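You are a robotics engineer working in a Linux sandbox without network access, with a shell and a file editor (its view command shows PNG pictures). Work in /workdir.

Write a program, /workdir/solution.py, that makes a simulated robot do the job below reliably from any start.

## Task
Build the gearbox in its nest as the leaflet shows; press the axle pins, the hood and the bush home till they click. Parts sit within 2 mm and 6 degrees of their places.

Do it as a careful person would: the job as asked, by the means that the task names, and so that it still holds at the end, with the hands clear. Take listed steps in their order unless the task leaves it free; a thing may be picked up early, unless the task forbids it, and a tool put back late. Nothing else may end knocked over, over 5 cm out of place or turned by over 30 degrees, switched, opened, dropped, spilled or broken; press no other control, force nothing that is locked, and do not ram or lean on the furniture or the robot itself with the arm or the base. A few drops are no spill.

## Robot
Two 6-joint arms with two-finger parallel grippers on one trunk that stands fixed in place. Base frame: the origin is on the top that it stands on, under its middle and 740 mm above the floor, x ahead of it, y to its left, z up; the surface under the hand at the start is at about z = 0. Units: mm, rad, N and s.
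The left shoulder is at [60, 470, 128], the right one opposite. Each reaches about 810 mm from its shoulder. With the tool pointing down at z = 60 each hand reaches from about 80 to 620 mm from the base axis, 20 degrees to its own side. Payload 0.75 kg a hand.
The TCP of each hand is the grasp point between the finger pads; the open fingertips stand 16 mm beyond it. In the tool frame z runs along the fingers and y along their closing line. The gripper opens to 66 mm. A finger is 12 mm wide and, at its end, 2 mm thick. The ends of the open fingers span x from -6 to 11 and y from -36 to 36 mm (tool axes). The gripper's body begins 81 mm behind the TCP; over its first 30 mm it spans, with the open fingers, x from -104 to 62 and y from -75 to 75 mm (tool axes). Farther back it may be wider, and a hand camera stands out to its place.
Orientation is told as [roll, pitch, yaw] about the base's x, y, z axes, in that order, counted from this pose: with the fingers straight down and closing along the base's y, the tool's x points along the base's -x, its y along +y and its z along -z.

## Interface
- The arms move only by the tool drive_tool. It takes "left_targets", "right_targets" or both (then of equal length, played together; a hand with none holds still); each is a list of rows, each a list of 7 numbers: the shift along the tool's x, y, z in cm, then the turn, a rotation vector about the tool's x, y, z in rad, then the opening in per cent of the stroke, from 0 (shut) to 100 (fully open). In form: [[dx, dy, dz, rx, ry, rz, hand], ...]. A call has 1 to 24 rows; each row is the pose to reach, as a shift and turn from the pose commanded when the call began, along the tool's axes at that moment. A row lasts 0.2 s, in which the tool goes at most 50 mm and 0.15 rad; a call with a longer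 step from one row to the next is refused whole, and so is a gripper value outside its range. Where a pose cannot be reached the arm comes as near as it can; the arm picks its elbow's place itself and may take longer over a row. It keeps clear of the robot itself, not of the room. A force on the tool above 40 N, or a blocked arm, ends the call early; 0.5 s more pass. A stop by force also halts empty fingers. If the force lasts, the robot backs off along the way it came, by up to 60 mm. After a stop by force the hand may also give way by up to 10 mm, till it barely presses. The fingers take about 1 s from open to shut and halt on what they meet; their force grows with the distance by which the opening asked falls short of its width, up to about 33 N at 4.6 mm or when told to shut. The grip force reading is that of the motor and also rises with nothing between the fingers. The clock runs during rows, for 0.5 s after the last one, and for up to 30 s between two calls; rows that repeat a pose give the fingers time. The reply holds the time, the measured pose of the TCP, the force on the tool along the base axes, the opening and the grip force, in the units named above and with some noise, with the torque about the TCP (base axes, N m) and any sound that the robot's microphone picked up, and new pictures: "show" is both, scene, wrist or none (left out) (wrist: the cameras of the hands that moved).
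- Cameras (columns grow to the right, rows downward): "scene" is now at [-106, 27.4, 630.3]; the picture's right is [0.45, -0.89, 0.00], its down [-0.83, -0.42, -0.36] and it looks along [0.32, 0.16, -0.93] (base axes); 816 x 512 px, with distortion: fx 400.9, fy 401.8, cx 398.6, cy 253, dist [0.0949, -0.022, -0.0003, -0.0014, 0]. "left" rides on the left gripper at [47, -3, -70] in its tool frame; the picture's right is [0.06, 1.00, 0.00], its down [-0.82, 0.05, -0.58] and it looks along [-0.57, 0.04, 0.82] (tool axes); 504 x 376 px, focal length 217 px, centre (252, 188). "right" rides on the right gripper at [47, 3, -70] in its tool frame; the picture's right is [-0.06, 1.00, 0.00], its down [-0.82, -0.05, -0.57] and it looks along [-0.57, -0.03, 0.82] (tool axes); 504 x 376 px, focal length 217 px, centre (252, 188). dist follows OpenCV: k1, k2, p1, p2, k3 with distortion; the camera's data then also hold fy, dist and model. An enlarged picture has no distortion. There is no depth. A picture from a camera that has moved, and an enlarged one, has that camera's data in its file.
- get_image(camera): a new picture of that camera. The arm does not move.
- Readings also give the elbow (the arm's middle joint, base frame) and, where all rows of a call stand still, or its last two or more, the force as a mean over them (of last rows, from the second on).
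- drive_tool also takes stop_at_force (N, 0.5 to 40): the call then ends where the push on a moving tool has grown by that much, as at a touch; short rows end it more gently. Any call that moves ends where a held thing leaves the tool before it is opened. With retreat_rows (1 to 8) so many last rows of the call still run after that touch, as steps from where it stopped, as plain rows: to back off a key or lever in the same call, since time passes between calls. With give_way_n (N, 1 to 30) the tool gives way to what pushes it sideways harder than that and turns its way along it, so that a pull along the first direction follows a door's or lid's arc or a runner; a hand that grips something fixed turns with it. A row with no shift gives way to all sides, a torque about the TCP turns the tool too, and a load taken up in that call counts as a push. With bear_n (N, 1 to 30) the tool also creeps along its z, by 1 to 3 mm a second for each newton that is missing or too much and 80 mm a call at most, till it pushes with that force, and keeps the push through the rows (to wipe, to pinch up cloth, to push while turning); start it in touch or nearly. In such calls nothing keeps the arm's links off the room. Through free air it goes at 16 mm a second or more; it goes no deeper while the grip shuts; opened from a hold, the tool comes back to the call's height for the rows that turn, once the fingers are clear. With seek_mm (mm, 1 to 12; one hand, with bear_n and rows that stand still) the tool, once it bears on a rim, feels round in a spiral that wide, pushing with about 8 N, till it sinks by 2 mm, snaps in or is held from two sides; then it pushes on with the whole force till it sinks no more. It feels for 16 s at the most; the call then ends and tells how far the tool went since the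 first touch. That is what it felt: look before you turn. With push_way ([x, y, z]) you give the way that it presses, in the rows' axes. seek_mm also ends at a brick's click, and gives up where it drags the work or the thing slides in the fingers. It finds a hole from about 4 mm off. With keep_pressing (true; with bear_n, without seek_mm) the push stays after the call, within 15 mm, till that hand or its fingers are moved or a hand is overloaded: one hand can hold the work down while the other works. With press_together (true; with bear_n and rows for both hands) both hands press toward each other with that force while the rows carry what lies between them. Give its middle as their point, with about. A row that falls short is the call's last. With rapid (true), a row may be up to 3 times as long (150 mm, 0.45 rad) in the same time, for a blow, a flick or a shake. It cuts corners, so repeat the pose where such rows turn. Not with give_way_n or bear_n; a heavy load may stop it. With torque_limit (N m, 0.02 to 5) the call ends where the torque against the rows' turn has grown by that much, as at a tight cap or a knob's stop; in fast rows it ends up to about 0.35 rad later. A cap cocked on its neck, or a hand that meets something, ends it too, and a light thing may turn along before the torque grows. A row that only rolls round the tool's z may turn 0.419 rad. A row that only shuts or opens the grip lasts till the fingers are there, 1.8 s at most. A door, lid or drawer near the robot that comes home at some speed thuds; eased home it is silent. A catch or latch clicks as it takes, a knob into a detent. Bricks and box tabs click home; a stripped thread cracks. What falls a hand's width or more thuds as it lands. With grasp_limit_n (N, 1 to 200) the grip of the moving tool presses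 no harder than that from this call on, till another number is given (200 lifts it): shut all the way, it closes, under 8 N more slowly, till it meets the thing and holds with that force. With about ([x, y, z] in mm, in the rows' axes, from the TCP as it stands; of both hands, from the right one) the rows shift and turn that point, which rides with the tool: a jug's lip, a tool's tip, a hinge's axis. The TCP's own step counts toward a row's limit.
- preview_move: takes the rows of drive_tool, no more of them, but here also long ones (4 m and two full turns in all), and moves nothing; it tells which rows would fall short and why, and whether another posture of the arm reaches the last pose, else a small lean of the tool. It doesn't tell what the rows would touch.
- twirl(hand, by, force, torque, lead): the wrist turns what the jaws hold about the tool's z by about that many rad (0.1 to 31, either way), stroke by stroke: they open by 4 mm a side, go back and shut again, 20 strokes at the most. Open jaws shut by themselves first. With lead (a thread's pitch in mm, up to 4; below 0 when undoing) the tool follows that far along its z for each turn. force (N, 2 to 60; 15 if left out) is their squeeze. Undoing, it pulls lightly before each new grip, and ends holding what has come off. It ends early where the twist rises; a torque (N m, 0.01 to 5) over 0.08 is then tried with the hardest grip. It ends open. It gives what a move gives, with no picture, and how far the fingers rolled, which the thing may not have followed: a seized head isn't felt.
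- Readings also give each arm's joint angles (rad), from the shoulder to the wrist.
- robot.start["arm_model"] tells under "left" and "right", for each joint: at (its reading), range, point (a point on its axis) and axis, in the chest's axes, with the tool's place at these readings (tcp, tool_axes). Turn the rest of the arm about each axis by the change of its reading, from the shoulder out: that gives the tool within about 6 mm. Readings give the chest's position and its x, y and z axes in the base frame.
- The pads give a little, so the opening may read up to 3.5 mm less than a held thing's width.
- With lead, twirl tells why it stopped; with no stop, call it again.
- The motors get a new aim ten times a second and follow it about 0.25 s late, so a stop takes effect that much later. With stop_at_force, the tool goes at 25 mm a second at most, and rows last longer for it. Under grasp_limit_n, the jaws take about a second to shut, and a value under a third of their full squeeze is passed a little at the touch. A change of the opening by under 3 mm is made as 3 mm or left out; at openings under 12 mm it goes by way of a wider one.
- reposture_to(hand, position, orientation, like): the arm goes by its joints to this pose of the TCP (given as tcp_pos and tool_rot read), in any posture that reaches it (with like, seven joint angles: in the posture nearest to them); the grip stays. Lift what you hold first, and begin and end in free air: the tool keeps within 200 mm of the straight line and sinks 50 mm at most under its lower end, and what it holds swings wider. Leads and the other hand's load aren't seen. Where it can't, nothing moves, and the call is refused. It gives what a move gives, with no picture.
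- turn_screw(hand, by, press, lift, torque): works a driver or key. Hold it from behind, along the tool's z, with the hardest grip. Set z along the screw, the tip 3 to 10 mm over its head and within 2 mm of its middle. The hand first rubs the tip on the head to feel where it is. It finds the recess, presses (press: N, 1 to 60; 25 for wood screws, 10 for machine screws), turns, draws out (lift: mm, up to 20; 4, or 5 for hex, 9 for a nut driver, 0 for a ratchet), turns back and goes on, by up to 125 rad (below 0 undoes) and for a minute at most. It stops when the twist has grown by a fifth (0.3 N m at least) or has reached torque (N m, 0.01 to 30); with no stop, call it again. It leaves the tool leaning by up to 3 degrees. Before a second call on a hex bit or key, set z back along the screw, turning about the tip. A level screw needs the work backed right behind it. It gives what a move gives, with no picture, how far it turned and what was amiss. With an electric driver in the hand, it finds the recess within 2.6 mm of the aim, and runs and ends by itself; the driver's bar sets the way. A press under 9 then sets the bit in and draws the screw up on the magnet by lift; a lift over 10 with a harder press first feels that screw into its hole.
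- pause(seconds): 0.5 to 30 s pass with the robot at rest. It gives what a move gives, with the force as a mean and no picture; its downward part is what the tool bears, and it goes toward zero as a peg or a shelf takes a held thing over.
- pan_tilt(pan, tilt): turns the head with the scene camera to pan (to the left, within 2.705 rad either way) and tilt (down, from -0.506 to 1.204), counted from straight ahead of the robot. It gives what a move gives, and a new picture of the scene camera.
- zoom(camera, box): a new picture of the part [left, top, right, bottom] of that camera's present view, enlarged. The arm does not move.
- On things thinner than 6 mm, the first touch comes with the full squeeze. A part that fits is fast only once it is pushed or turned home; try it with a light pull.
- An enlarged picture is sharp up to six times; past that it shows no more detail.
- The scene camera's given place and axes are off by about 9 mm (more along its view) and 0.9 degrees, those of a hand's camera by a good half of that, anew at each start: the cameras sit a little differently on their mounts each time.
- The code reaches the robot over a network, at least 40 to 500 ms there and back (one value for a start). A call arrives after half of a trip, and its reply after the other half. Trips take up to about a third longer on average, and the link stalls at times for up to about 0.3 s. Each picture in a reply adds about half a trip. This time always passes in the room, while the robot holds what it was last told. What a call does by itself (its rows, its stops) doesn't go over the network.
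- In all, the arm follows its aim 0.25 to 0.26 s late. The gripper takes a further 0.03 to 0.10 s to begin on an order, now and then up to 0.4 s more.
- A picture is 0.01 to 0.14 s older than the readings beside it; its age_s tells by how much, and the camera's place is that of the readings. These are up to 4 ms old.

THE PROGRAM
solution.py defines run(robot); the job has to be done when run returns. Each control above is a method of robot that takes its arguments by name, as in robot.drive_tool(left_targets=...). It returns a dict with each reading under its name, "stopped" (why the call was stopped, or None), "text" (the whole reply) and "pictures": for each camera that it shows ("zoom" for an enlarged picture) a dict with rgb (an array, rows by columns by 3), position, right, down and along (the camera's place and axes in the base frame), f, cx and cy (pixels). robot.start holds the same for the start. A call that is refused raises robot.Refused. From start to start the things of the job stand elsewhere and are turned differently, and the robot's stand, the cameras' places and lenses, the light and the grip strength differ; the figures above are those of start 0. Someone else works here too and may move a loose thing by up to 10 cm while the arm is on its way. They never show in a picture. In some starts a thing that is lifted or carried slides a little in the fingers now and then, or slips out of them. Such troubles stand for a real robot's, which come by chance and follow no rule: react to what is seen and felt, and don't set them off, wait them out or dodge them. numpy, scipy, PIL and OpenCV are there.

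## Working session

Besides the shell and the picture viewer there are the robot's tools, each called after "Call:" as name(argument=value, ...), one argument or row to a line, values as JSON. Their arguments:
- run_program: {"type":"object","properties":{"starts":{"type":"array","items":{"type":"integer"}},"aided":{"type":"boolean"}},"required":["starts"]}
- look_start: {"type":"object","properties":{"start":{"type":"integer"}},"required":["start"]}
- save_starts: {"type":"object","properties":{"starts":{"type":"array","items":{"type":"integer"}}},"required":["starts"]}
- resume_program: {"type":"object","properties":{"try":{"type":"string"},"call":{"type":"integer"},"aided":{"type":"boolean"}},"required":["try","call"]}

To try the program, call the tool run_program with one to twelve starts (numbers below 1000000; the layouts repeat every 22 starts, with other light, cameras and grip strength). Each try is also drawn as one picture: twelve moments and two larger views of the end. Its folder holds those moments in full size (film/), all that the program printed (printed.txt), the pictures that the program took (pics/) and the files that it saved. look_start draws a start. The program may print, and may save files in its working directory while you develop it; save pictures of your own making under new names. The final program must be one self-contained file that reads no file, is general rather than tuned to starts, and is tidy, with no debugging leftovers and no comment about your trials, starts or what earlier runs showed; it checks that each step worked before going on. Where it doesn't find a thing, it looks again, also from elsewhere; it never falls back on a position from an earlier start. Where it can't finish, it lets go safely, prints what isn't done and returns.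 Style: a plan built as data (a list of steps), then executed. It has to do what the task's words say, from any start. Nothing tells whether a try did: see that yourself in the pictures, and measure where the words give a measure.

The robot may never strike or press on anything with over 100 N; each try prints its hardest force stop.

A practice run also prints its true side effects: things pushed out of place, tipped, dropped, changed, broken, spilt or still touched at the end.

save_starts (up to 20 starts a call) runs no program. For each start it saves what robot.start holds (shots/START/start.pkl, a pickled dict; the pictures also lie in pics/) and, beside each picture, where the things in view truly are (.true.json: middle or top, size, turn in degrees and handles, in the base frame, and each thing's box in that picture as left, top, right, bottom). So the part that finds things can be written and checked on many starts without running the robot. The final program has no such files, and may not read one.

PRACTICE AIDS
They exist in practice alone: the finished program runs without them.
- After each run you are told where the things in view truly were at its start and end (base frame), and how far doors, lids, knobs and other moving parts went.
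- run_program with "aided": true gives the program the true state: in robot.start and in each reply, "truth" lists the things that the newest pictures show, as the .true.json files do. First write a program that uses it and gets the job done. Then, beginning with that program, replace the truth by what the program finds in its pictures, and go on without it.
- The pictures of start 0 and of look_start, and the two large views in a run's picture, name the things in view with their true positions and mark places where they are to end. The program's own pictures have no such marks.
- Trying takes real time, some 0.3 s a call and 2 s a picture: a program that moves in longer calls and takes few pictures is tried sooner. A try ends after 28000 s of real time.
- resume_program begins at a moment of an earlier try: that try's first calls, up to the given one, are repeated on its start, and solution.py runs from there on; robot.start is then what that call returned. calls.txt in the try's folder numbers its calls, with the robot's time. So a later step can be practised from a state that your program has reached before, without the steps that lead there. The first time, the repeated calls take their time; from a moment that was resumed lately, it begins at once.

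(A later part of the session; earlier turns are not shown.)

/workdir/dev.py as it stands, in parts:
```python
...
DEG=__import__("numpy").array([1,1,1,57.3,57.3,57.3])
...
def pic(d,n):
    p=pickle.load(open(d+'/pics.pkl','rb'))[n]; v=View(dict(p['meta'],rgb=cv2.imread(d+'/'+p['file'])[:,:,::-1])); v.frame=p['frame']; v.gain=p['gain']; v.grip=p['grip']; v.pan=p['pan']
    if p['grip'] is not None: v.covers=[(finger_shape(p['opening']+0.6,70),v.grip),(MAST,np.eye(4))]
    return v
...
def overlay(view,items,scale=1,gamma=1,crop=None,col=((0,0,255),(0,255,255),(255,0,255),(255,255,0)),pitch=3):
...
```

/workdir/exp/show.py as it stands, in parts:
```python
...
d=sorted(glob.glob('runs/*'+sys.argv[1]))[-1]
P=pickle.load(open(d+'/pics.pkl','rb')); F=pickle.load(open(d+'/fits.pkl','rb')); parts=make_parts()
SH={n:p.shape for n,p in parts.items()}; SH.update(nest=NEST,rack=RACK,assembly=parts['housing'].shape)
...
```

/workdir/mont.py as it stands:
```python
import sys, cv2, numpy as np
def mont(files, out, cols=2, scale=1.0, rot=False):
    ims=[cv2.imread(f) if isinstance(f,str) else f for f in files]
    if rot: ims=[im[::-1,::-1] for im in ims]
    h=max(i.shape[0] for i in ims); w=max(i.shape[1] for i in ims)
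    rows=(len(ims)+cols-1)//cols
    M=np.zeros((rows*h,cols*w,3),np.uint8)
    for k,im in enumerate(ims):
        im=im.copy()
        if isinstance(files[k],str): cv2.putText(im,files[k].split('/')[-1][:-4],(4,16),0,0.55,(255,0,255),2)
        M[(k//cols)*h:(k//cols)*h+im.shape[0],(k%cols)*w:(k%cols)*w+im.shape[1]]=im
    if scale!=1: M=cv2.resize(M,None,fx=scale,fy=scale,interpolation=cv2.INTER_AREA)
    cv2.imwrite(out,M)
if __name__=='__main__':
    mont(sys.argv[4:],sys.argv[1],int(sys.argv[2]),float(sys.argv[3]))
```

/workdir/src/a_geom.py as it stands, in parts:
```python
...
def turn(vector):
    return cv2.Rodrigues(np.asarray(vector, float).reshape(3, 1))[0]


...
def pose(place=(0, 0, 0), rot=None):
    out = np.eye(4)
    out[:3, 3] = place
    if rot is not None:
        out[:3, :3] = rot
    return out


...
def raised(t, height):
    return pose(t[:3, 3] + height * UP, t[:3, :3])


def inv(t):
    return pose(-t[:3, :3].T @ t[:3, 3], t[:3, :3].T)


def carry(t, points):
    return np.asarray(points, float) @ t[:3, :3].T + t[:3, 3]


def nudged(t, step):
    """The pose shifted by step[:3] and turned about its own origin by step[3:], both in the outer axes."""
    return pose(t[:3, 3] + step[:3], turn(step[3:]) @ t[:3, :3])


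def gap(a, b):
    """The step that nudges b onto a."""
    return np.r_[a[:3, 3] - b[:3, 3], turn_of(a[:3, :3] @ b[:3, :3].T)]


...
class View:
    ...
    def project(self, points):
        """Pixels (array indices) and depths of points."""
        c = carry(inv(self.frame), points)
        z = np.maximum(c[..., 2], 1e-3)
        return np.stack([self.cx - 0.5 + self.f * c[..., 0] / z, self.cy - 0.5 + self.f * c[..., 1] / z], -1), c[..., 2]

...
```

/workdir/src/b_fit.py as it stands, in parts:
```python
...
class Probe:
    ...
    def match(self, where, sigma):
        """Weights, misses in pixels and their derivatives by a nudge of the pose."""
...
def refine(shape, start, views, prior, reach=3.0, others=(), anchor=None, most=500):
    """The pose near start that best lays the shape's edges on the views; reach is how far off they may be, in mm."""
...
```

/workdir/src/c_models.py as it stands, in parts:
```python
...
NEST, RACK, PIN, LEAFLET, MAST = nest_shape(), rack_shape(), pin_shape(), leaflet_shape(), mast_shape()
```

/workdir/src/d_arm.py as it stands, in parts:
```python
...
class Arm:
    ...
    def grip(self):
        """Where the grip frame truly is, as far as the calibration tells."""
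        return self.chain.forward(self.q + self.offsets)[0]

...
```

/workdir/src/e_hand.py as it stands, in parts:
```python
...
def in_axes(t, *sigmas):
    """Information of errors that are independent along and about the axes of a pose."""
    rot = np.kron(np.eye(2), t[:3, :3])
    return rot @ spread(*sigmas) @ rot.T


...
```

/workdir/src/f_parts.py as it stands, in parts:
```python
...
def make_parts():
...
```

Call:
run_program(
  starts=[88,91,92,93,94],
)

```text
start 88: the program ran to its end; ended at 750 s after 645 calls; force stops 1, the hardest at 40 N; side effects: none; picture: runs/026_start88/film.png
truly, at the start (base frame, mm): gear housing middle [14.0, -171.0, 20.0], turned 179.0 degrees; white gear middle [120.0, 200.0, 18.0], turned 90.0 degrees; yellow gear middle [120.0, 260.0, 18.0], turned 90.0 degrees; red gear middle [120.0, 140.0, 18.0], turned 90.0 degrees; output gear middle [188.0, 216.0, 10.0], turned -162.0 degrees; worm motor middle [108.0, -213.0, 13.0], turned -78.0 degrees; motor driver board middle [194.0, -18.0, 7.0], turned 44.0 degrees; gearbox hood middle [-114.0, 224.0, 10.0], turned 16.0 degrees; output bush middle [217.0, -83.0, 6.0], turned -90.0 degrees; gear parts board middle [75.0, 200.0, 9.0], turned 90.0 degrees; housing parts board middle [42.0, -239.0, 6.0], turned 79.0 degrees
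truly, at the end (base frame, mm): gear housing middle [80.0, -30.0, 23.0], turned 90.0 degrees; output gear middle [81.0, 13.0, 38.0], turned -92.0 degrees; gearbox hood middle [80.0, -30.0, 28.0], turned 90.0 degrees; output bush middle [81.0, 13.0, 42.0], turned -125.0 degrees; gear parts board middle [73.0, 198.0, 9.0], turned 91.0 degrees; housing parts board middle [42.0, -239.0, 6.0], turned 79.0 degrees
The gearbox is built.

start 91: the program ran to its end; ended at 887 s after 715 calls; force stops 0; side effects: none; picture: runs/026_start91/film.png
truly, at the start (base frame, mm): gear housing middle [64.0, -153.0, 20.0], turned -16.0 degrees; white gear middle [179.0, 237.0, 18.0], turned 89.0 degrees; yellow gear middle [180.0, 297.0, 18.0], turned 89.0 degrees; red gear middle [179.0, 177.0, 18.0], turned 89.0 degrees; output gear middle [235.0, 41.0, 10.0], turned -130.0 degrees; worm motor middle [265.0, -186.0, 8.0], turned -15.0 degrees; motor driver board middle [179.0, -360.0, 7.0], turned 15.0 degrees; gearbox hood middle [-48.0, 186.0, 10.0], turned 37.0 degrees; output bush middle [306.0, -284.0, 6.0], turned -47.0 degrees; housing parts board middle [100.0, -220.0, 6.0], turned 85.0 degrees; gear parts board middle [134.0, 237.0, 9.0], turned 89.0 degrees
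truly, at the end (base frame, mm): gear housing middle [130.0, 20.0, 23.0], turned 90.0 degrees; output gear middle [131.0, 63.0, 38.0], turned -128.0 degrees; gearbox hood middle [130.0, 20.0, 28.0], turned 90.0 degrees; output bush middle [131.0, 63.0, 42.0], turned -7.0 degrees; gear parts board middle [133.0, 238.0, 9.0], turned 90.0 degrees; housing parts board middle [100.0, -220.0, 6.0], turned 85.0 degrees
The gearbox is built.

start 92: the program ran to its end; ended at 566 s after 531 calls; force stops 0; side effects: none; picture: runs/026_start92/film.png
truly, at the start (base frame, mm): gear housing middle [31.0, -176.0, 20.0], turned 164.0 degrees; white gear middle [167.0, 213.0, 18.0], turned 82.0 degrees; yellow gear middle [175.0, 272.0, 18.0], turned 82.0 degrees; red gear middle [158.0, 154.0, 18.0], turned 82.0 degrees; output gear middle [256.0, 102.0, 10.0], turned -34.0 degrees; worm motor middle [223.0, 34.0, 8.0], turned -54.0 degrees; motor driver board middle [309.0, -34.0, 7.0], turned -85.0 degrees; gearbox hood middle [-116.0, 233.0, 10.0], turned 89.0 degrees; output bush middle [278.0, -271.0, 6.0], turned -48.0 degrees; housing parts board middle [122.0, -181.0, 6.0], turned 93.0 degrees; gear parts board middle [122.0, 219.0, 9.0], turned 82.0 degrees
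truly, at the end (base frame, mm): gear housing middle [215.0, -15.0, 23.0], turned 177.0 degrees; white gear middle [165.0, 212.0, 18.0], turned 82.0 degrees; yellow gear middle [173.0, 272.0, 18.0], turned 82.0 degrees; red gear middle [157.0, 153.0, 18.0], turned 82.0 degrees; output gear middle [256.0, 102.0, 10.0], turned -34.0 degrees; worm motor middle [223.0, 34.0, 8.0], turned -54.0 degrees; motor driver board middle [309.0, -34.0, 7.0], turned -85.0 degrees; axle pin middle [168.0, 9.0, 19.0], turned -90.0 degrees; axle pin middle [229.0, -23.0, 22.0], turned -165.0 degrees; gearbox hood middle [-116.0, 233.0, 10.0], turned 89.0 degrees; output bush middle [278.0, -271.0, 6.0], turned -48.0 degrees; gear parts board middle [120.0, 218.0, 9.0], turned 82.0 degrees; housing parts board middle [122.0, -181.0, 6.0], turned 93.0 degrees
Setback: the pin 1 is not in its seat
Setback: the pin 1 does not enter its seat
Setback: the rack of pins is not where it was
Setback: the pin 1 does not enter its seat
Setback: the rack of pins is not where it was
Not done: press the first axle pin home; press the second axle pin home; press the third axle pin home; lay the motor into its pocket; set the driver board on its studs; put the white gear on its pin; put the yellow gear on its pin; put the red gear on its pin; put the output gear on its shaft; press the hood home; press the bush home

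start 93: the program ran to its end; ended at 336 s after 281 calls; force stops 0; side effects: none; picture: runs/026_start93/film.png
truly, at the start (base frame, mm): gear housing middle [31.0, -227.0, 20.0], turned -130.0 degrees; white gear middle [291.0, 184.0, 18.0], turned 90.0 degrees; yellow gear middle [291.0, 244.0, 18.0], turned 90.0 degrees; red gear middle [292.0, 124.0, 18.0], turned 90.0 degrees; output gear middle [141.0, 14.0, 20.0], turned -152.0 degrees; worm motor middle [247.0, -248.0, 8.0], turned -10.0 degrees; motor driver board middle [28.0, -329.0, 12.0], turned -69.0 degrees; axle pin middle [211.0, 183.0, 17.0], turned 90.0 degrees; gearbox hood middle [15.0, 219.0, 10.0], turned 126.0 degrees; output bush middle [273.0, -108.0, 6.0], turned -35.0 degrees; gear parts board middle [246.0, 183.0, 9.0], turned 90.0 degrees; housing parts board middle [68.0, -268.0, 6.0], turned 89.0 degrees
truly, at the end (base frame, mm): gear housing middle [130.0, -30.0, 23.0], turned 90.0 degrees; white gear middle [293.0, 184.0, 18.0], turned 91.0 degrees; yellow gear middle [292.0, 244.0, 18.0], turned 91.0 degrees; red gear middle [294.0, 124.0, 18.0], turned 91.0 degrees; output gear middle [234.0, 8.0, 10.0], turned -155.0 degrees; worm motor middle [247.0, -248.0, 8.0], turned -10.0 degrees; motor driver board middle [28.0, -329.0, 12.0], turned -69.0 degrees; axle pin middle [122.0, -45.0, 23.0], turned 75.0 degrees; axle pin middle [124.0, -25.0, 13.0], turned -25.0 degrees; axle pin middle [132.0, -27.0, 23.0], turned 74.0 degrees; gearbox hood middle [15.0, 219.0, 10.0], turned 126.0 degrees; output bush middle [273.0, -108.0, 6.0], turned -35.0 degrees; gear parts board middle [248.0, 184.0, 9.0], turned 91.0 degrees; housing parts board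 middle [68.0, -268.0, 6.0], turned 89.0 degrees
Setback: the pin 2 is not in its seat
Setback: no pin is left in the rack
Setback: no pin is left in the rack
Setback: no pin is left in the rack
Setback: no pin is left in the rack
Setback: no pin is left in the rack
Not done: press the third axle pin home; lay the motor into its pocket; set the driver board on its studs; put the white gear on its pin; put the yellow gear on its pin; put the red gear on its pin; put the output gear on its shaft; press the hood home; press the bush home

start 94: the program ran to its end; ended at 462 s after 384 calls; force stops 0; side effects: none; picture: runs/026_start94/film.png
truly, at the start (base frame, mm): gear housing middle [314.0, -185.0, 15.0], turned -80.0 degrees; white gear middle [257.0, 170.0, 18.0], turned 101.0 degrees; yellow gear middle [245.0, 229.0, 18.0], turned 101.0 degrees; red gear middle [269.0, 111.0, 18.0], turned 101.0 degrees; output gear middle [256.0, 283.0, 10.0], turned 130.0 degrees; worm motor middle [67.0, -333.0, 8.0], turned 27.0 degrees; motor driver board middle [36.0, -94.0, 12.0], turned -92.0 degrees; gearbox hood middle [-86.0, 280.0, 10.0], turned -101.0 degrees; output bush middle [272.0, -58.0, 6.0], turned -73.0 degrees; gear parts board middle [213.0, 161.0, 9.0], turned 101.0 degrees; housing parts board middle [66.0, -168.0, 6.0], turned 96.0 degrees
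truly, at the end (base frame, mm): gear housing middle [202.0, 7.0, 15.0], turned -154.0 degrees; white gear middle [258.0, 170.0, 18.0], turned 102.0 degrees; yellow gear middle [246.0, 229.0, 18.0], turned 102.0 degrees; red gear middle [270.0, 111.0, 18.0], turned 102.0 degrees; output gear middle [256.0, 283.0, 10.0], turned 130.0 degrees; worm motor middle [67.0, -333.0, 8.0], turned 27.0 degrees; motor driver board middle [36.0, -94.0, 12.0], turned -92.0 degrees; axle pin middle [150.0, 1.0, 5.0], turned 93.0 degrees; axle pin middle [157.0, 7.0, 5.0], turned -81.0 degrees; axle pin middle [219.0, 7.0, 15.0], turned 168.0 degrees; gearbox hood middle [-86.0, 280.0, 10.0], turned -101.0 degrees; output bush middle [272.0, -58.0, 6.0], turned -73.0 degrees; gear parts board middle [213.0, 161.0, 9.0], turned 102.0 degrees; housing parts board middle [66.0, -168.0, 6.0], turned 96.0 degrees
Setback: the pin 1 is not in its seat
Setback: the pin 1 is not in its seat
Setback: the pin 1 does not enter its seat
Setback: the rack of pins is not where it was
Setback: no pin is left in the rack
Not done: press the first axle pin home; press the second axle pin home; press the third axle pin home; lay the motor into its pocket; set the driver board on its studs; put the white gear on its pin; put the yellow gear on its pin; put the red gear on its pin; put the output gear on its shaft; press the hood home; press the bush home
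```

```bash
cd /workdir; for s in 92 94; do echo ---- $s; grep -v "settle\|creep\|plan\|again\|search" runs/026_start$s/out.txt | cut -c1-150 | sed -n '/first axle/,$p' | head -32; done; echo ---- 93;  grep -v "settle\|creep\|plan\|again\|search" runs/026_start93/out.txt | cut -c1-150 | sed -n '/first axle/,$p' | head -42
```

```text
---- 92
== press the first axle pin home call 100 clock 151.8
  sight rack 0.7 pin 0.9 [ 79.   191.03   5.06] [-0.24 -0.24  0.35  0.79  0.2   0.09] pic 70
  shut 2.6 [ 0.37 -0.91  0.21 -0.06  0.07  0.06]
  held 0.7 69 [-0.14  0.09  0.8  -0.28  0.53  0.  ] pic 75
  asm 0.56 716 [-0.11 -0.66  0.07 -0.16  0.82 -0.05]
  held 0.76 66 [-0.16 -0.02  0.4   0.02  0.32 -0.  ] pic 77
  asm 0.55 749 [-0.15 -0.62 -0.01 -0.13  0.77 -0.07]
  hover [ 0.07 -1.14  5.28  0.82  0.16  0.25] entry 4.05 (0, 0)
  sunk [-0.29  0.    2.62  1.34  0.3   0.21] [-1.8  9.8  6.7]
  held 0.77 64 [-0.07 -0.07  0.25  0.26  0.15 -0.  ] pic 79
  asm 0.54 742 [ 0.16 -0.44  0.13 -0.12  0.72 -0.02]
  held 0.8 63 [-0.1   0.01  0.15 -0.05 -0.01 -0.  ] pic 81
  asm 0.54 740 [-0.07 -0.5   0.05 -0.11  0.75 -0.  ]
  hover [ 0.23 -0.09  6.17  0.12  0.36  0.39] entry 4.05 (-0.9, 0)
  sunk [0.15 1.28 2.31 0.63 0.51 0.39] [-1.3  8.9  7.2]
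  down [0.15 1.08 2.21 0.63 0.51 0.39] [-1.6  8.6 10.8]
  press 6 [0.17 0.19 2.29 0.4  1.25 0.38] [ 0.2 -5.9 18. ]
  press 11 [0.21 0.74 0.58 0.4  1.38 0.36] [ 1.5 -7.6 20.9]
  press 16 [-0.27  5.85 -9.95  1.87  1.76  0.48] [-0.5 -1.5 20. ]
  asm 0.57 761 [ 0.24 -0.66 -0.25 -0.12  0.05  0.17]
  seat 0.26 83 [-0.3   0.03  0.12 -0.25  0.07  0.05] pic 83
SETBACK the pin 1 is not in its seat
  sight rack 0.74 pin 0.86 [ 78.51 190.82   4.39] [-0.52 -0.19 -0.71 -0.01  0.1  -0.06] pic 84
  shut 2.6 [ 0.6  -0.28 -0.24 -0.07 -0.47 -0.01]
  held 0.67 69 [ 0.5   0.07  0.48 -0.29  1.54  0.  ] pic 89
  asm 0.54 703 [ 0.07 -0.72 -0.08 -0.09  0.79 -0.1 ]
  held 0.6 70 [ 0.37 -0.37  0.07  0.95  0.66 -0.  ] pic 91
  asm 0.49 741 [-0.84 -1.55 -0.37  0.01 -0.43 -0.23]
  hover [ 1.03 -0.56  8.08 -0.    1.78 -0.29] entry 4.05 (0, 0)
  sunk [ 0.79 -0.54  7.01  0.05  1.66 -0.17] [0.2 1.2 6. ]
  held 0.83 71 [ 0.86  0.35 -0.21 -0.77  2.84 -0.  ] pic 93
  asm 0.51 748 [-0.61 -1.76 -0.41 -0.01 -0.57 -0.32]
---- 94
== press the first axle pin home call 119 clock 185.1
  sight rack 0.8 pin 0.8 [187.   120.08   4.12] [-1.64 -0.85  3.68 -0.46  0.57 -0.36] pic 74
  shut 2.8 [ 0.47 -0.4   0.55 -0.03  0.04 -0.18]
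  held 0.63 58 [-3.44  0.37  5.79  0.15  2.97  0.  ] pic 79
  asm 0.54 855 [-0.07  0.64 -0.27 -0.02  0.6   0.09]
  held 0.55 62 [ 1.04 -0.07 -0.45  0.1   1.92 -0.  ] pic 81
  asm 0.55 842 [-0.23  0.39 -0.14  0.01  0.46  0.05]
  hover [ 0.21 -0.27  6.34  1.92 -0.45  0.03] entry 4.05 (0, 0)
  sunk [ 0.11  0.69  1.21  2.44 -0.47  0.01] [ 0.5 -1.8  3. ]
  down [ 0.2   0.06 -1.31  2.68 -0.47  0.  ] [ 0.4  3.9 12.1]
  press 6 [-0.13 -0.88 -1.3   2.58  0.02  0.06] [-0.1 -5.3 20.8]
  press 11 [-0.13 -0.68 -1.6   2.58  0.01 -0.06] [-0.7 -2.1 21.3]
  press 16 [  1.36   5.95 -12.04   4.34  -0.02   0.33] [ 0.6  0.2 20.6]
  asm 0.58 877 [ 0.06  0.07 -0.52  0.03  0.49  0.14]
  seat 0.37 95 [-0.03  0.03  0.75  0.39 -0.51  0.01] pic 83
SETBACK the pin 1 is not in its seat
  sight rack 0.83 pin 0.8 [187.76 119.83   4.02] [ 0.77 -0.22 -0.14  0.17 -0.13  0.02] pic 84
  shut 2.5 [-0.19 -0.06  0.35 -0.05  0.26  0.04]
  held 0.48 72 [-1.34  0.07  0.42 -0.75 -2.41  0.  ] pic 89
  asm 0.55 855 [-0.22  0.16 -0.1  -0.05  0.61  0.06]
  held 0.72 61 [-0.78  0.08  2.32  0.92  4.2   0.05] pic 91
  asm 0.53 840 [-0.15  0.27 -0.31 -0.08  0.56  0.06]
  hover [-0.25  0.64  4.39  4.31 -0.44 -0.3 ] entry 4.05 (0, 0)
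  sunk [-0.31  0.96  1.08  4.64 -0.35 -0.42] [-0.5  3.7  5.8]
  down [-0.21  1.06  0.98  4.64 -0.35 -0.42] [-0.2  5.  10.3]
  press 6 [-0.26 -0.28  0.8   4.45  0.24 -0.34] [-0.4 -5.5 20. ]
  press 11 [-0.27  0.28 -1.09  4.3   0.18 -0.25] [ 0.3 -5.7 22.2]
  press 16 [  0.67   5.75 -10.31   5.51   0.11   0.03] [ 0.4  2.2 20.4]
  asm 0.54 896 [-0.05  0.36 -0.67 -0.02  0.35  0.24]
  seat 0.38 95 [-0.03  0.05  1.58  0.47  0.11 -0.04] pic 93
SETBACK the pin 1 is not in its seat
  sight rack 0.59 pin 0.81 [187.89 119.46   3.64] [ 0.13 -0.34 -0.55 -0.06  0.13 -0.01] pic 94
---- 93
== press the first axle pin home call 121 clock 177.8
  sight rack 0.78 pin 0.79 [214.95 150.45   3.55] [-4.17  0.74  3.63 -1.16  1.25 -0.63] pic 77
  shut 2.8 [ 0.71  0.1   0.25 -0.11 -0.   -0.08]
  held 0.66 75 [ 0.39  0.01  0.34  0.3   0.91 -0.  ] pic 82
  asm 0.67 789 [ 0.37 -0.33 -0.05 -0.1  -0.19 -0.23]
  held 0.59 73 [-0.19 -0.15  0.25  0.41 -0.09 -0.  ] pic 84
  asm 0.67 788 [ 0.31 -0.09 -0.14 -0.08 -0.23 -0.27]
  hover [ 0.25 -1.12  7.54 -0.26  0.56  0.03] entry 4.05 (0, 0)
  sunk [-0.3  -0.25  0.71  0.32  0.65 -0.09] [-2.6 11.6  1.7]
  down [-0.31 -0.76  0.61  0.32  0.65 -0.09] [-2.  15.7  6. ]
   ! 178 drive_tool None snap []
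  press 6 [ 0.24 -0.66 -0.83  0.23  0.42 -0.37] [ 0.8 -3.  13.1]
== press the second axle pin home call 182 clock 233.0
  sight rack 0.65 pin 0.82 [215.79 150.19   3.62] [ 0.81 -0.26  0.06  0.55  0.41  0.46] pic 85
  shut 2.8 [-0.06 -0.22 -0.17 -0.12  0.19 -0.11]
  held 0.62 81 [ 0.98 -0.32 -0.    1.    2.74  0.  ] pic 90
  asm 0.67 869 [ 0.88 -0.5   0.43 -0.08  0.49 -0.13]
  held 0.65 69 [ -4.05   0.32   0.6   -0.61 -10.37   0.06] pic 92
  asm 0.65 890 [ 0.99 -0.13  0.47  0.    0.58 -0.09]
  hover [ 0.38 -1.67 11.86 -9.21 -2.76  0.  ] entry 8.8 (0, 0)
  sunk [-0.52 -0.29  6.   -8.39 -2.72 -0.18] [-1.4  7.4  3.8]
  down [-0.74 -0.75  4.82 -8.51 -2.75 -0.08] [-1.1  8.  10.8]
  press 6 [-0.33  1.61  4.56 -8.5  -2.18 -0.21] [ 0.7 -7.  16.5]
  press 11 [-0.76  3.02  2.88 -8.12 -2.24 -0.45] [ 0.1 -5.5 22.7]
  press 16 [-1.8   7.91 -3.45 -6.99 -2.08 -0.46] [-1.6  8.8 23.1]
  asm 0.66 749 [ 0.91 -0.04  0.39 -0.18  0.45 -0.3 ]
  seat 0.22 96 [ 0.1   0.08  5.51 -0.13  0.06 -0.12] pic 94
SETBACK the pin 2 is not in its seat
  sight rack 0.38 pin 0.86 [215.98 150.39   3.51] [ 0.28  0.24 -0.64 -0.57  0.33 -0.1 ] pic 95
  shut 2.8 [ 0.76  0.04 -0.81 -0.08 -0.21  0.1 ]
  held 0.67 77 [ 0.41  0.03  0.21  0.18  1.45 -0.  ] pic 100
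  asm 0.62 852 [ 1.06  0.24  0.39 -0.14  0.64 -0.29]
  held 0.53 77 [-0.29 -0.53 -0.31  1.39 -2.56 -0.  ] pic 102
  asm 0.53 883 [ 0.62 -0.07 -0.55 -0.17 -0.23  0.11]
  hover [ 0.33 -1.09 15.23 -3.05  1.54  0.07] entry 8.8 (0, 0)
  sunk [ 0.44 -1.34  8.59 -2.49  1.68  0.03] [-0.3  3.8 10. ]
  held 0.61 79 [-1.18 -0.2  -0.13  0.51 -2.97 -0.  ] pic 104
  asm 0.53 889 [ 0.53 -0.41 -0.31 -0.19 -0.17  0.06]
  held 0.61 73 [-0.87  0.19  0.05 -0.49 -1.91 -0.  ] pic 106
  asm 0.53 822 [ 0.51 -0.44 -0.03 -0.16 -0.11 -0.12]
  hover [-0.46  0.36 11.14 -1.71 -0.85 -0.15] entry 8.8 (-0.9, 0)
  sunk [-0.46 -0.2   5.71 -1.33 -0.69 -0.15] [-0.5  3.4  5.4]
```

```bash
cd /workdir && cat > exp/pins.py <<'E'
from dev import *
ims=[]
for a in sys.argv[1:]:
    r,n=a.split(':'); n=int(n); d=sorted(glob.glob('runs/*'+r))[-1]; F=pickle.load(open(d+'/fits.pkl','rb')); v=pic(d,n); parts=make_parts()
    items=[(parts[k].shape,T) for f in F if n in [k for k,_ in f['views']] for k,T in f['items'] if k in parts]
    c=v.project(carry(items[0][1],items[0][0].middle))[0]; x=int(np.clip(c[0]-70,0,360)); y=int(np.clip(c[1]-110,0,156))
    for it in ([],items):
        im=overlay(v,it,1.7,0.55,(x,y,x+140,y+220),pitch=6); cv2.putText(im,a[-6:],(4,16),0,0.55,(255,0,255),2); ims.append(im)
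mont(ims,'v/a.png',6)
E
./r exp/pins.py 026_start94:{79,81,83} 026_start93:{90,92,102} 026_start92:{77,81,83}
```

```text
(no output)
```

View /workdir/v/a.png

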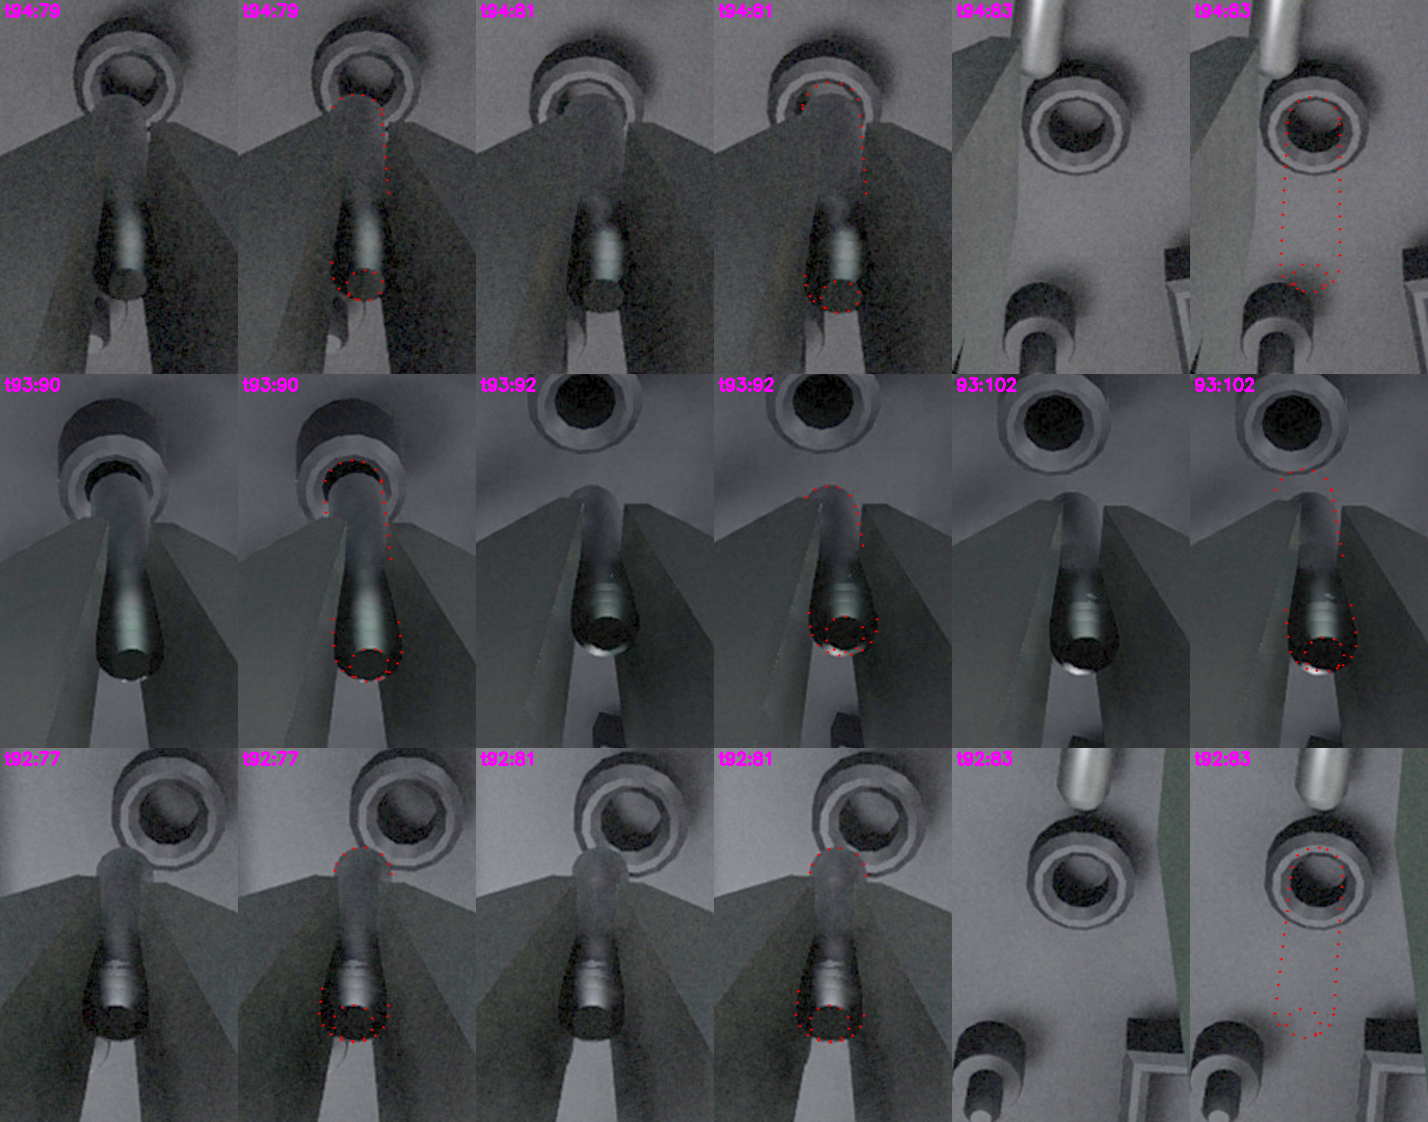

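```bash
cd /workdir && for s in 92 94; do echo ---- $s; grep -v "settle\|creep\|plan\|again\|search\|asm" runs/026_start$s/out.txt | cut -c1-120 | sed -n '/SETBACK/,$p' | grep -n "!\|SETB\|sunk\|down\|wigg" | head -30; done; sed -n '/first axle/,$p' runs/026_start92/out.txt | cut -c1-100 | sed -n 10,32p
```

```text
---- 92
1:SETBACK the pin 1 is not in its seat
7:  sunk [ 0.79 -0.54  7.01  0.05  1.66 -0.17] [0.2 1.2 6. ]
11:  sunk [ 0.97  0.01  4.72  0.12 -0.11  0.37] [1.4 5.6 6.1]
15:  sunk [ 0.13 -1.67  4.59  2.73 -0.32  0.15] [-0.8 14.4  6.2]
19:  sunk [ 1.05 -1.35  4.39 -0.12  0.27 -0.14] [-2.3  9.6 10.8]
23:  sunk [ 0.23 -1.67  7.17 -0.15 -0.35  0.16] [0.5 7.8 7.8]
27:  sunk [ 1.07  0.58  5.03 -0.1  -0.06 -0.33] [-1.   6.8  6.7]
31:  sunk [ 0.51 -2.73  3.71  0.08  0.62  0.2 ] [-2.5 10.8  9.7]
35:  sunk [ 0.6  -1.04  5.24  0.23 -0.6  -0.09] [-0.4  2.6  8.2]
37:SETBACK the pin 1 does not enter its seat
39:SETBACK the rack of pins is not where it was
45:  sunk [ 1.4  -0.1   3.41  0.1  -0.86 -0.13] [1.1 7.  7.5]
49:  sunk [ 1.51 -0.28  4.76  1.83 -0.15 -0.02] [3.5 3.4 8.2]
53:  sunk [ 0.45 -1.66  4.29  0.25 -0.07  0.09] [-0.7 11.8  5.8]
57:  sunk [ 0.54 -1.52  6.68  3.57  0.39  0.68] [0.2 8.7 6.7]
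61:  sunk [-0.22 -1.44  5.96  4.02  0.22 -0.06] [-0.2  7.4  8.6]
65:  sunk [-0.03  0.56  5.19  0.7  -0.24 -0.22] [0.3 8.2 7. ]
69:  sunk [ 0.77 -3.    6.19 -0.14 -0.13 -0.27] [-0.2  8.7 11.9]
73:  sunk [ 1.07 -1.08  3.47  0.09 -0.41  0.1 ] [0.5 9.6 7.3]
75:SETBACK the pin 1 does not enter its seat
77:   ! 513 drive_tool None snap []
78:SETBACK the rack of pins is not where it was
---- 94
1:SETBACK the pin 1 is not in its seat
7:  sunk [-0.31  0.96  1.08  4.64 -0.35 -0.42] [-0.5  3.7  5.8]
8:  down [-0.21  1.06  0.98  4.64 -0.35 -0.42] [-0.2  5.  10.3]
13:SETBACK the pin 1 is not in its seat
19:  sunk [-0.15 -1.11  3.64  2.23  0.22  0.04] [-0.2  3.9 11.3]
23:  sunk [-0.18 -0.47  3.07  3.85 -0.44 -0.04] [-0.5 14.   7.6]
27:  sunk [-0.1  -1.89  6.29 -0.44 -0.2  -0.28] [-0.5  7.2 11. ]
31:  sunk [ 1.09 -1.24  6.41 -0.42 -0.25 -0.05] [-1.4  6.6 10.1]
35:  sunk [-0.3  -1.5   3.6  -0.36 -0.21 -0.02] [ 0.8  9.1 10.9]
39:  sunk [ 0.16 -0.44  3.97  0.41 -0.33  0.75] [-1.   6.1 11.9]
43:  sunk [-0.03 -2.15  4.14  0.36  0.13 -0.17] [-0.7  3.8 10.5]
47:  sunk [-0.74 -1.17  3.85  0.29  0.78 -0.02] [-3.1 10.   8.9]
49:SETBACK the pin 1 does not enter its seat
51:   ! 369 drive_tool None snap []
52:SETBACK the rack of pins is not where it was
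53:SETBACK no pin is left in the rack
  held 0.7 69 [-0.14  0.09  0.8  -0.28  0.53  0.  ] pic 75
  asm 0.56 716 [-0.11 -0.66  0.07 -0.16  0.82 -0.05]
      settle [ 2.28 -2.7  -0.6  -1.72  0.74  0.01]
      settle [ 0.74  0.62 -0.45 -0.87  0.24 -0.1 ]
  held 0.76 66 [-0.16 -0.02  0.4   0.02  0.32 -0.  ] pic 77
  asm 0.55 749 [-0.15 -0.62 -0.01 -0.13  0.77 -0.07]
      settle [ 2.96  0.88 -5.06 -1.06 -0.2   0.01] 1
      settle [-0.65  0.68 -3.8  -1.11 -0.21 -0.32] 1
      settle [ 0.42 -1.21 -2.16 -1.48 -0.32 -0.28] 1
      settle [-0.01  0.89 -1.92 -1.06 -0.19 -0.26] 1
      settle [-0.01  0.73 -1.73 -1.03 -0.19 -0.25] 1
  hover [ 0.07 -1.14  5.28  0.82  0.16  0.25] entry 4.05 (0, 0)
      creep 3.5 2.65 [117.72   7.  ]
      creep 1.77 -0.0 [117.72   7.  ]
      creep 1.77 0.0 [117.72   6.89]
      creep 1.77 0.0 [117.72   6.89]
  sunk [-0.29  0.    2.62  1.34  0.3   0.21] [-1.8  9.8  6.7]
  held 0.77 64 [-0.07 -0.07  0.25  0.26  0.15 -0.  ] pic 79
  asm 0.54 742 [ 0.16 -0.44  0.13 -0.12  0.72 -0.02]
      settle [ 2.74  0.82  2.13 -1.17 -0.96  0.02]
      settle [ 0.94  0.75  1.66 -0.15 -0.48 -0.1 ]
  held 0.8 63 [-0.1   0.01  0.15 -0.05 -0.01 -0.  ] pic 81
  asm 0.54 740 [-0.07 -0.5   0.05 -0.11  0.75 -0.  ]
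```

```bash
cd /workdir && for s in 88 91; do echo ---- $s; grep -v "settle\|creep\|plan\|again\|search\|asm\|sight\|shut" runs/026_start$s/out.txt | cut -c1-120 | sed -n '/white gear on/,$p' | grep -v "held" | head -70; done
```

```text
---- 88
== put the white gear on its pin call 328 clock 391.8
  hover [ 0.03 -0.95 24.05 -0.31  0.3   0.07] entry 19.95 (0, 0)
  sunk [-0.11  0.2  19.18  0.38  0.37  0.14] [ 1.1 -5.5  4.7]
  hover [-0.2   0.94 24.81  0.56  0.67  0.03] entry 19.95 (-0.9, 0)
  sunk [-0.44  3.41 20.34  1.19  0.71  0.09] [-0.2  9.8  3.4]
  hover [ 0.8  -0.87 24.26 -0.61 -0.08  0.1 ] entry 19.95 (0.9, 0)
  sunk [ 0.44  1.15 15.51  0.13  0.02  0.21] [0.  6.1 0.8]
  seat 0.86 535 [-0.13 -0.18  0.21  0.05 -0.48 -0.72] pic 125
== put the yellow gear on its pin call 396 clock 462.7
  hover [ 0.87 -0.3  19.55 -0.57  0.15 -0.08] entry 15.2 (0, 0)
  sunk [ 0.06  1.25  9.27  0.78  0.44 -0.1 ] [-2.3 12.8 -0.3]
  seat 0.84 478 [ 0.05  0.54 -0.13 -0.42 -0.2   8.73] pic 135
== put the red gear on its pin call 440 clock 510.2
  hover [-0.04 -1.22 15.3  -0.57 -0.55 -0.05] entry 10.55 (0, 0)
  sunk [-0.08  0.42  4.21  0.67 -0.47 -0.02] [-1.   9.6 -0.4]
  seat 0.8 550 [ 0.01  0.27 -0.57 -0.07 -0.52 -0.28] pic 145
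== put the output gear on its shaft call 475 clock 546.7
  hover [ 0.   -1.01 13.3   0.42 -0.2  -0.02] entry 8.4 (0, 0)
  sunk [ 0.28  0.39  3.67  1.43 -0.03 -0.13] [-0.7  4.2  1.4]
  seat 0.79 666 [ 1.55  0.54 -1.03 -0.44 -0.13 -0.23] pic 155
== press the hood home call 512 clock 586.5
  hover [ 0.05 -0.89  6.77 -0.63 -0.34  0.03] entry 2.0 (0, 0)
  sunk [ 0.35 -1.07  1.05  0.12 -0.33  0.03] [0.5 4.8 6.5]
  down [ 0.35 -1.05  0.8   0.17 -0.33  0.03] [-0.7 17.3  5.7]
  press 6 [ 1.15 -2.04  0.33  0.23 -0.37 -0.2 ] [ 0.2 10.1 11.3]
  press 11 [ 1.14 -1.94  0.23  0.23 -0.37 -0.2 ] [ 0.6 -9.9 24.2]
  press 16 [ 0.95 -1.71  0.14  0.35 -0.37 -0.32] [-0.3  7.8 24.9]
   ! 559 drive_tool stopped in row 3 (left hand): the force on the tool passed its limit at 40 N (the readings are from 
  press 21 [ 1.34 -1.71  0.44  0.35 -0.37 -0.2 ] [-0.3 -8.9  6.3]
  seat 0.85 674 [-0.47 -0.29  1.94 -0.44 -1.15 -0.43] pic 165
  press 6 [ 0.03  0.72  1.14 -0.75  0.08 -0.27] [-0.1 -4.2 13.8]
  press 11 [-0.01  0.84  0.96 -0.75  0.2  -0.27] [ 0.3  0.  24.2]
   ! 585 drive_tool None snap []
  press 16 [-0.36  0.65  0.17 -0.75  0.37 -0.33] [-0.5  4.2 32.1]
== press the bush home call 587 clock 685.8
  hover [ 0.63  1.04 17.85  0.29 -0.43 -0.09] entry 13.1 (0, 0)
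  sunk [ 1.31  0.69 12.62 -0.2  -0.38 -0.03] [-0.7 -8.6  6.1]
  hover [-0.86  0.35 16.41  0.8  -0.46  0.18] entry 13.1 (-0.9, 0)
  sunk [-0.47 -0.01  9.53 -0.07 -0.43  0.13] [-1.2 -7.3  0.2]
  down [ 0.26  0.61  1.98 -0.37 -0.47  0.11] [ -0.8 -15.4   6.6]
   ! 640 drive_tool None snap []
  press 6 [ 1.22 -0.67  0.18  0.07 -0.32 -0.22] [ 2.   6.8 15.7]
== take the hands away call 644 clock 746.1
== end call 645 cpu 83.14
---- 91
== put the white gear on its pin call 446 clock 558.0
  hover [-0.1  -0.24 19.82  0.44  0.    0.02] entry 19.95 (0, 0)
  sunk [ 0.07  0.4  14.79  0.9   0.03 -0.  ] [-1.1  3.5  2.1]
  seat 0.86 570 [-0.31  0.09  0.22 -0.18  0.1   0.12] pic 147
== put the yellow gear on its pin call 484 clock 601.8
  hover [-0.42 -0.78 18.6  -0.78 -0.32  0.02] entry 15.2 (0, 0)
  sunk [ 0.31 -0.15 11.18  0.01 -0.46  0.01] [-1.4  4.6  1.4]
  seat 0.85 580 [-0.32  0.13 -0.22 -0.13  0.07  1.7 ] pic 157
== put the red gear on its pin call 529 clock 655.5
  hover [ 0.06 -1.29 14.49 -0.68  0.2   0.16] entry 10.55 (0, 0)
  sunk [0.25 0.49 4.66 0.56 0.25 0.27] [-1.4  8.   0.3]
  seat 0.8 623 [-0.1   0.15  0.15  0.06 -0.08  0.67] pic 167
== put the output gear on its shaft call 570 clock 702.1
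  hover [-0.07 -0.06  8.97  0.06 -0.07  0.36] entry 8.4 (0, 0)
  sunk [ 0.88 -0.41  2.13  0.49 -0.08  0.36] [-0.3  2.1  2.3]
  seat 0.77 694 [ 0.13 -0.19  0.19 -0.23  0.1  10.24] pic 177
== press the hood home call 609 clock 748.1
  hover [-0.03 -1.81  5.01 -0.92 -0.12  0.14] entry 2.0 (0, 0)
  sunk [ 1.24 -0.79  1.28 -0.17 -0.28  0.18] [-0.9 11.1  4.9]
  down [ 0.78 -2.32  0.49 -0.51 -0.21  0.08] [-1.1  5.7 14. ]
  press 6 [-0.18 -1.05  0.51 -0.67 -0.56 -0.16] [  2.2 -10.   18.1]
   ! 652 drive_tool None snap []
  press 11 [ 0.17 -0.71 -0.4  -0.69 -0.79 -0.12] [  2.7 -10.   23.9]
== press the bush home call 656 clock 812.0
  hover [ 0.49 -0.03 17.17 -0.05 -0.09 -0.15] entry 13.1 (0, 0)
  sunk [ 0.38 -1.25 13.34 -0.57 -0.09 -0.05] [-1.6 -6.4  2. ]
  hover [-0.01  0.25 18.94 -0.15  0.02  0.05] entry 13.1 (-0.9, 0)
  sunk [-0.75 -1.81 10.   -1.24  0.38  0.08] [ -2.4 -13.5  -0.9]
  down [-0.2  -0.75  2.05 -1.74  0.26  0.15] [-0.3  1.1  7.3]
   ! 710 drive_tool None snap []
  press 6 [-1.03 -0.64  0.8  -1.51  0.01  0.03] [-0.1  9.1 13. ]
== take the hands away call 714 clock 881.8
== end call 715 cpu 85.56
```

```bash
cd /workdir && cat > /tmp/t.py <<'E'
from dev import *
import re
def hyps(held,grip,views):
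    tight=in_axes(grip,0.15,0.15,0.15,0.004,0.004,1e-4); out=[]
    for dz in (0,-1.5,1.5,3,4.5,6):
        for p in np.arange(-4,5)*0.045:
            s=raised(grip@pose((0,0,-4))@pose(rot=turn((0,p,0)))@pose((0,0,4))@held,-dz)
            f=refine(PIN,s,views[1:],tight,0.7); out.append((f.score,dz,round(math.degrees(p),1),f.count))
    return out
for d in sorted(glob.glob('runs/02[56]*')):
    F={f['views'][-1][0]:f for f in pickle.load(open(d+'/fits.pkl','rb')) if f['tag']=='held'}
    fresh=False;k=0
    for l in open(d+'/out.txt'):
        if l.startswith('  shut'): fresh=True;k=0
        m=re.match(r'  held \S+ \d+ \[(.*)\] pic (\d+)',l)
        if not m: continue
        n=int(m[2]); name,T=F[n]['items'][0]
        if not name.startswith('pin'): continue
        k+=1
        if k>2: continue
        views=[pic(d,n-1),pic(d,n)]; grip=views[1].grip
        if fresh:
            held=nudged(inv(grip)@T,-np.array(m[1].split(),float)/DEG); fresh=False
            f=refine(PIN,grip@held,views[1:],in_axes(grip,0.6,0.25,0.25,0.01,0.02,1e-4),1.2)
            e=gap(inv(grip)@f.pose,held)*DEG; held=inv(grip)@f.pose
            print(d[5:],name,n,'first %.2f'%f.score,e[:5].round(1),end=' | ')
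        h=hyps(held,grip,views); same=[x for x in h if x[1]==0 and x[2]==0][0]; b=max(h)
        print('same %.2f best %.2f dz %.1f p %.1f'%(same[0],*b[:3]),end='\n' if k==2 else ' | ')
E
./r /tmp/t.py
```

```text
025_start88 pin 1 73 first 0.74 [ 0.6  0.1  0.1 -0.   0.5] | same 0.71 best 0.75 dz 1.5 p 0.0 | same 0.71 best 0.76 dz 1.5 p 0.0
025_start88 pin 2 81 first 0.83 [0.7 0.  0.  0.1 0.8] | same 0.82 best 0.82 dz 0.0 p 0.0 | same 0.81 best 0.81 dz 1.5 p 0.0
025_start88 pin 3 91 first 0.84 [ 1.3  0.1  0.1 -0.1  0.5] | same 0.84 best 0.84 dz 0.0 p 0.0 | same 0.82 best 0.82 dz 0.0 p 0.0
025_start90 pin 1 73 first 0.67 [0.9 0.1 0.1 0.  0.2] | same 0.67 best 0.67 dz 0.0 p 0.0 | same 0.72 best 0.74 dz 1.5 p 0.0
025_start90 pin 2 81 first 0.68 [0.5 0.  0.  0.3 0.8] | same 0.69 best 0.69 dz 0.0 p 0.0 | same 0.61 best 0.65 dz 1.5 p 7.7
025_start90 pin 3 91 first 0.62 [1.2 0.  0.1 0.2 0.8] | same 0.62 best 0.62 dz 0.0 p 0.0 | same 0.71 best 0.71 dz 0.0 p 0.0
025_start91 pin 1 77 first 0.77 [-0.9  0.1 -0.1  0.1  0.6] | same 0.72 best 0.73 dz 1.5 p 0.0 | same 0.72 best 0.72 dz 0.0 p 0.0
025_start91 pin 2 85 first 0.72 [-0.2  0.   0.   0.1  1. ] | same 0.76 best 0.76 dz 0.0 p 0.0 | same 0.67 best 0.71 dz 1.5 p 0.0
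025_start91 pin 3 97 first 0.68 [-0.3  0.1 -0.  -0.   1.3] | same 0.68 best 0.69 dz 1.5 p 0.0 | same 0.65 best 0.65 dz 0.0 p 0.0
025_start92 pin 1 75 first 0.70 [ 0.8  0.   0.1 -0.1  0.6] | same 0.70 best 0.73 dz 1.5 p 2.6 | same 0.71 best 0.71 dz 0.0 p 0.0
025_start92 pin 2 83 first 0.73 [ 0.2  0.1  0.1 -0.4  0.6] | same 0.73 best 0.74 dz 1.5 p 0.0 | same 0.76 best 0.77 dz 1.5 p 0.0
025_start92 pin 3 91 first 0.76 [ 0.3  0.1  0.  -0.2  0.9] | same 0.75 best 0.75 dz 1.5 p 0.0 | same 0.72 best 0.72 dz 0.0 p 0.0
026_start88 pin 1 73 first 0.83 [ 0.6  0.   0.1  0.2 -0.1] | same 0.82 best 0.83 dz 1.5 p 0.0 | same 0.81 best 0.81 dz 0.0 p 0.0
026_start88 pin 2 81 first 0.80 [0.9 0.1 0.  0.  0.7] | same 0.81 best 0.81 dz 0.0 p 0.0 | same 0.79 best 0.79 dz 0.0 p 0.0
026_start88 pin 3 89 first 0.78 [ 0.8  0.1  0.1 -0.1  0.5] | same 0.77 best 0.83 dz 1.5 p 0.0 | same 0.82 best 0.85 dz 1.5 p 0.0
026_start91 pin 1 77 first 0.66 [-0.2  0.1  0.  -0.   0.6] | same 0.66 best 0.70 dz 1.5 p 0.0 | same 0.69 best 0.69 dz 0.0 p 0.0
026_start91 pin 2 93 first 0.64 [-0.8 -0.   0.   0.2  0.2] | same 0.66 best 0.71 dz 1.5 p 0.0 | same 0.67 best 0.72 dz 1.5 p 0.0
026_start91 pin 3 101 first 0.77 [-0.6  0.1 -0.1  0.   1.4] | same 0.77 best 0.77 dz 0.0 p 0.0 | same 0.76 best 0.76 dz 0.0 p 0.0
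026_start92 pin 1 75 first 0.68 [ 0.1  0.1  0.1 -0.2  0.1] | same 0.69 best 0.72 dz 1.5 p 0.0 | same 0.70 best 0.70 dz 0.0 p 0.0
026_start92 pin 1 89 first 0.67 [ 0.6  0.1  0.1 -0.2  1.2] | same 0.68 best 0.68 dz 0.0 p 0.0 | same 0.54 best 0.63 dz 0.0 p -2.6
026_start92 pin 1 149 first 0.69 [ 0.6  0.   0.  -0.1  1.2] | same 0.69 best 0.72 dz 1.5 p 0.0 | same 0.70 best 0.70 dz 0.0 p 0.0
026_start93 pin 1 82 first 0.69 [0.5 0.  0.  0.2 0.7] | same 0.71 best 0.71 dz 0.0 p 0.0 | same 0.63 best 0.63 dz 0.0 p 0.0
026_start93 pin 2 90 first 0.71 [-0.1  0.   0.   0.2  0.2] | same 0.71 best 0.71 dz 0.0 p 0.0 | same 0.44 best 0.75 dz 0.0 p -7.7
026_start93 pin 2 100 first 0.69 [0.5 0.  0.  0.2 1.3] | same 0.69 best 0.69 dz 0.0 p 0.0 | same 0.47 best 0.64 dz 0.0 p -7.7
026_start94 pin 1 79 first 0.35 [-0.3 -0.1 -0.  -0.6 -0.4] | same 0.38 best 0.58 dz -1.5 p 0.0 | same 0.39 best 0.52 dz -1.5 p 0.0
026_start94 pin 1 89 first 0.44 [-0.4 -0.1 -0.  -0.1  1. ] | same 0.68 best 0.68 dz 0.0 p 0.0 | same 0.64 best 0.64 dz 0.0 p 0.0
026_start94 pin 1 99 first 0.74 [-0.7  0.  -0.   0.1  1. ] | same 0.74 best 0.74 dz 0.0 p 0.0 | same 0.54 best 0.68 dz 0.0 p -5.2
```

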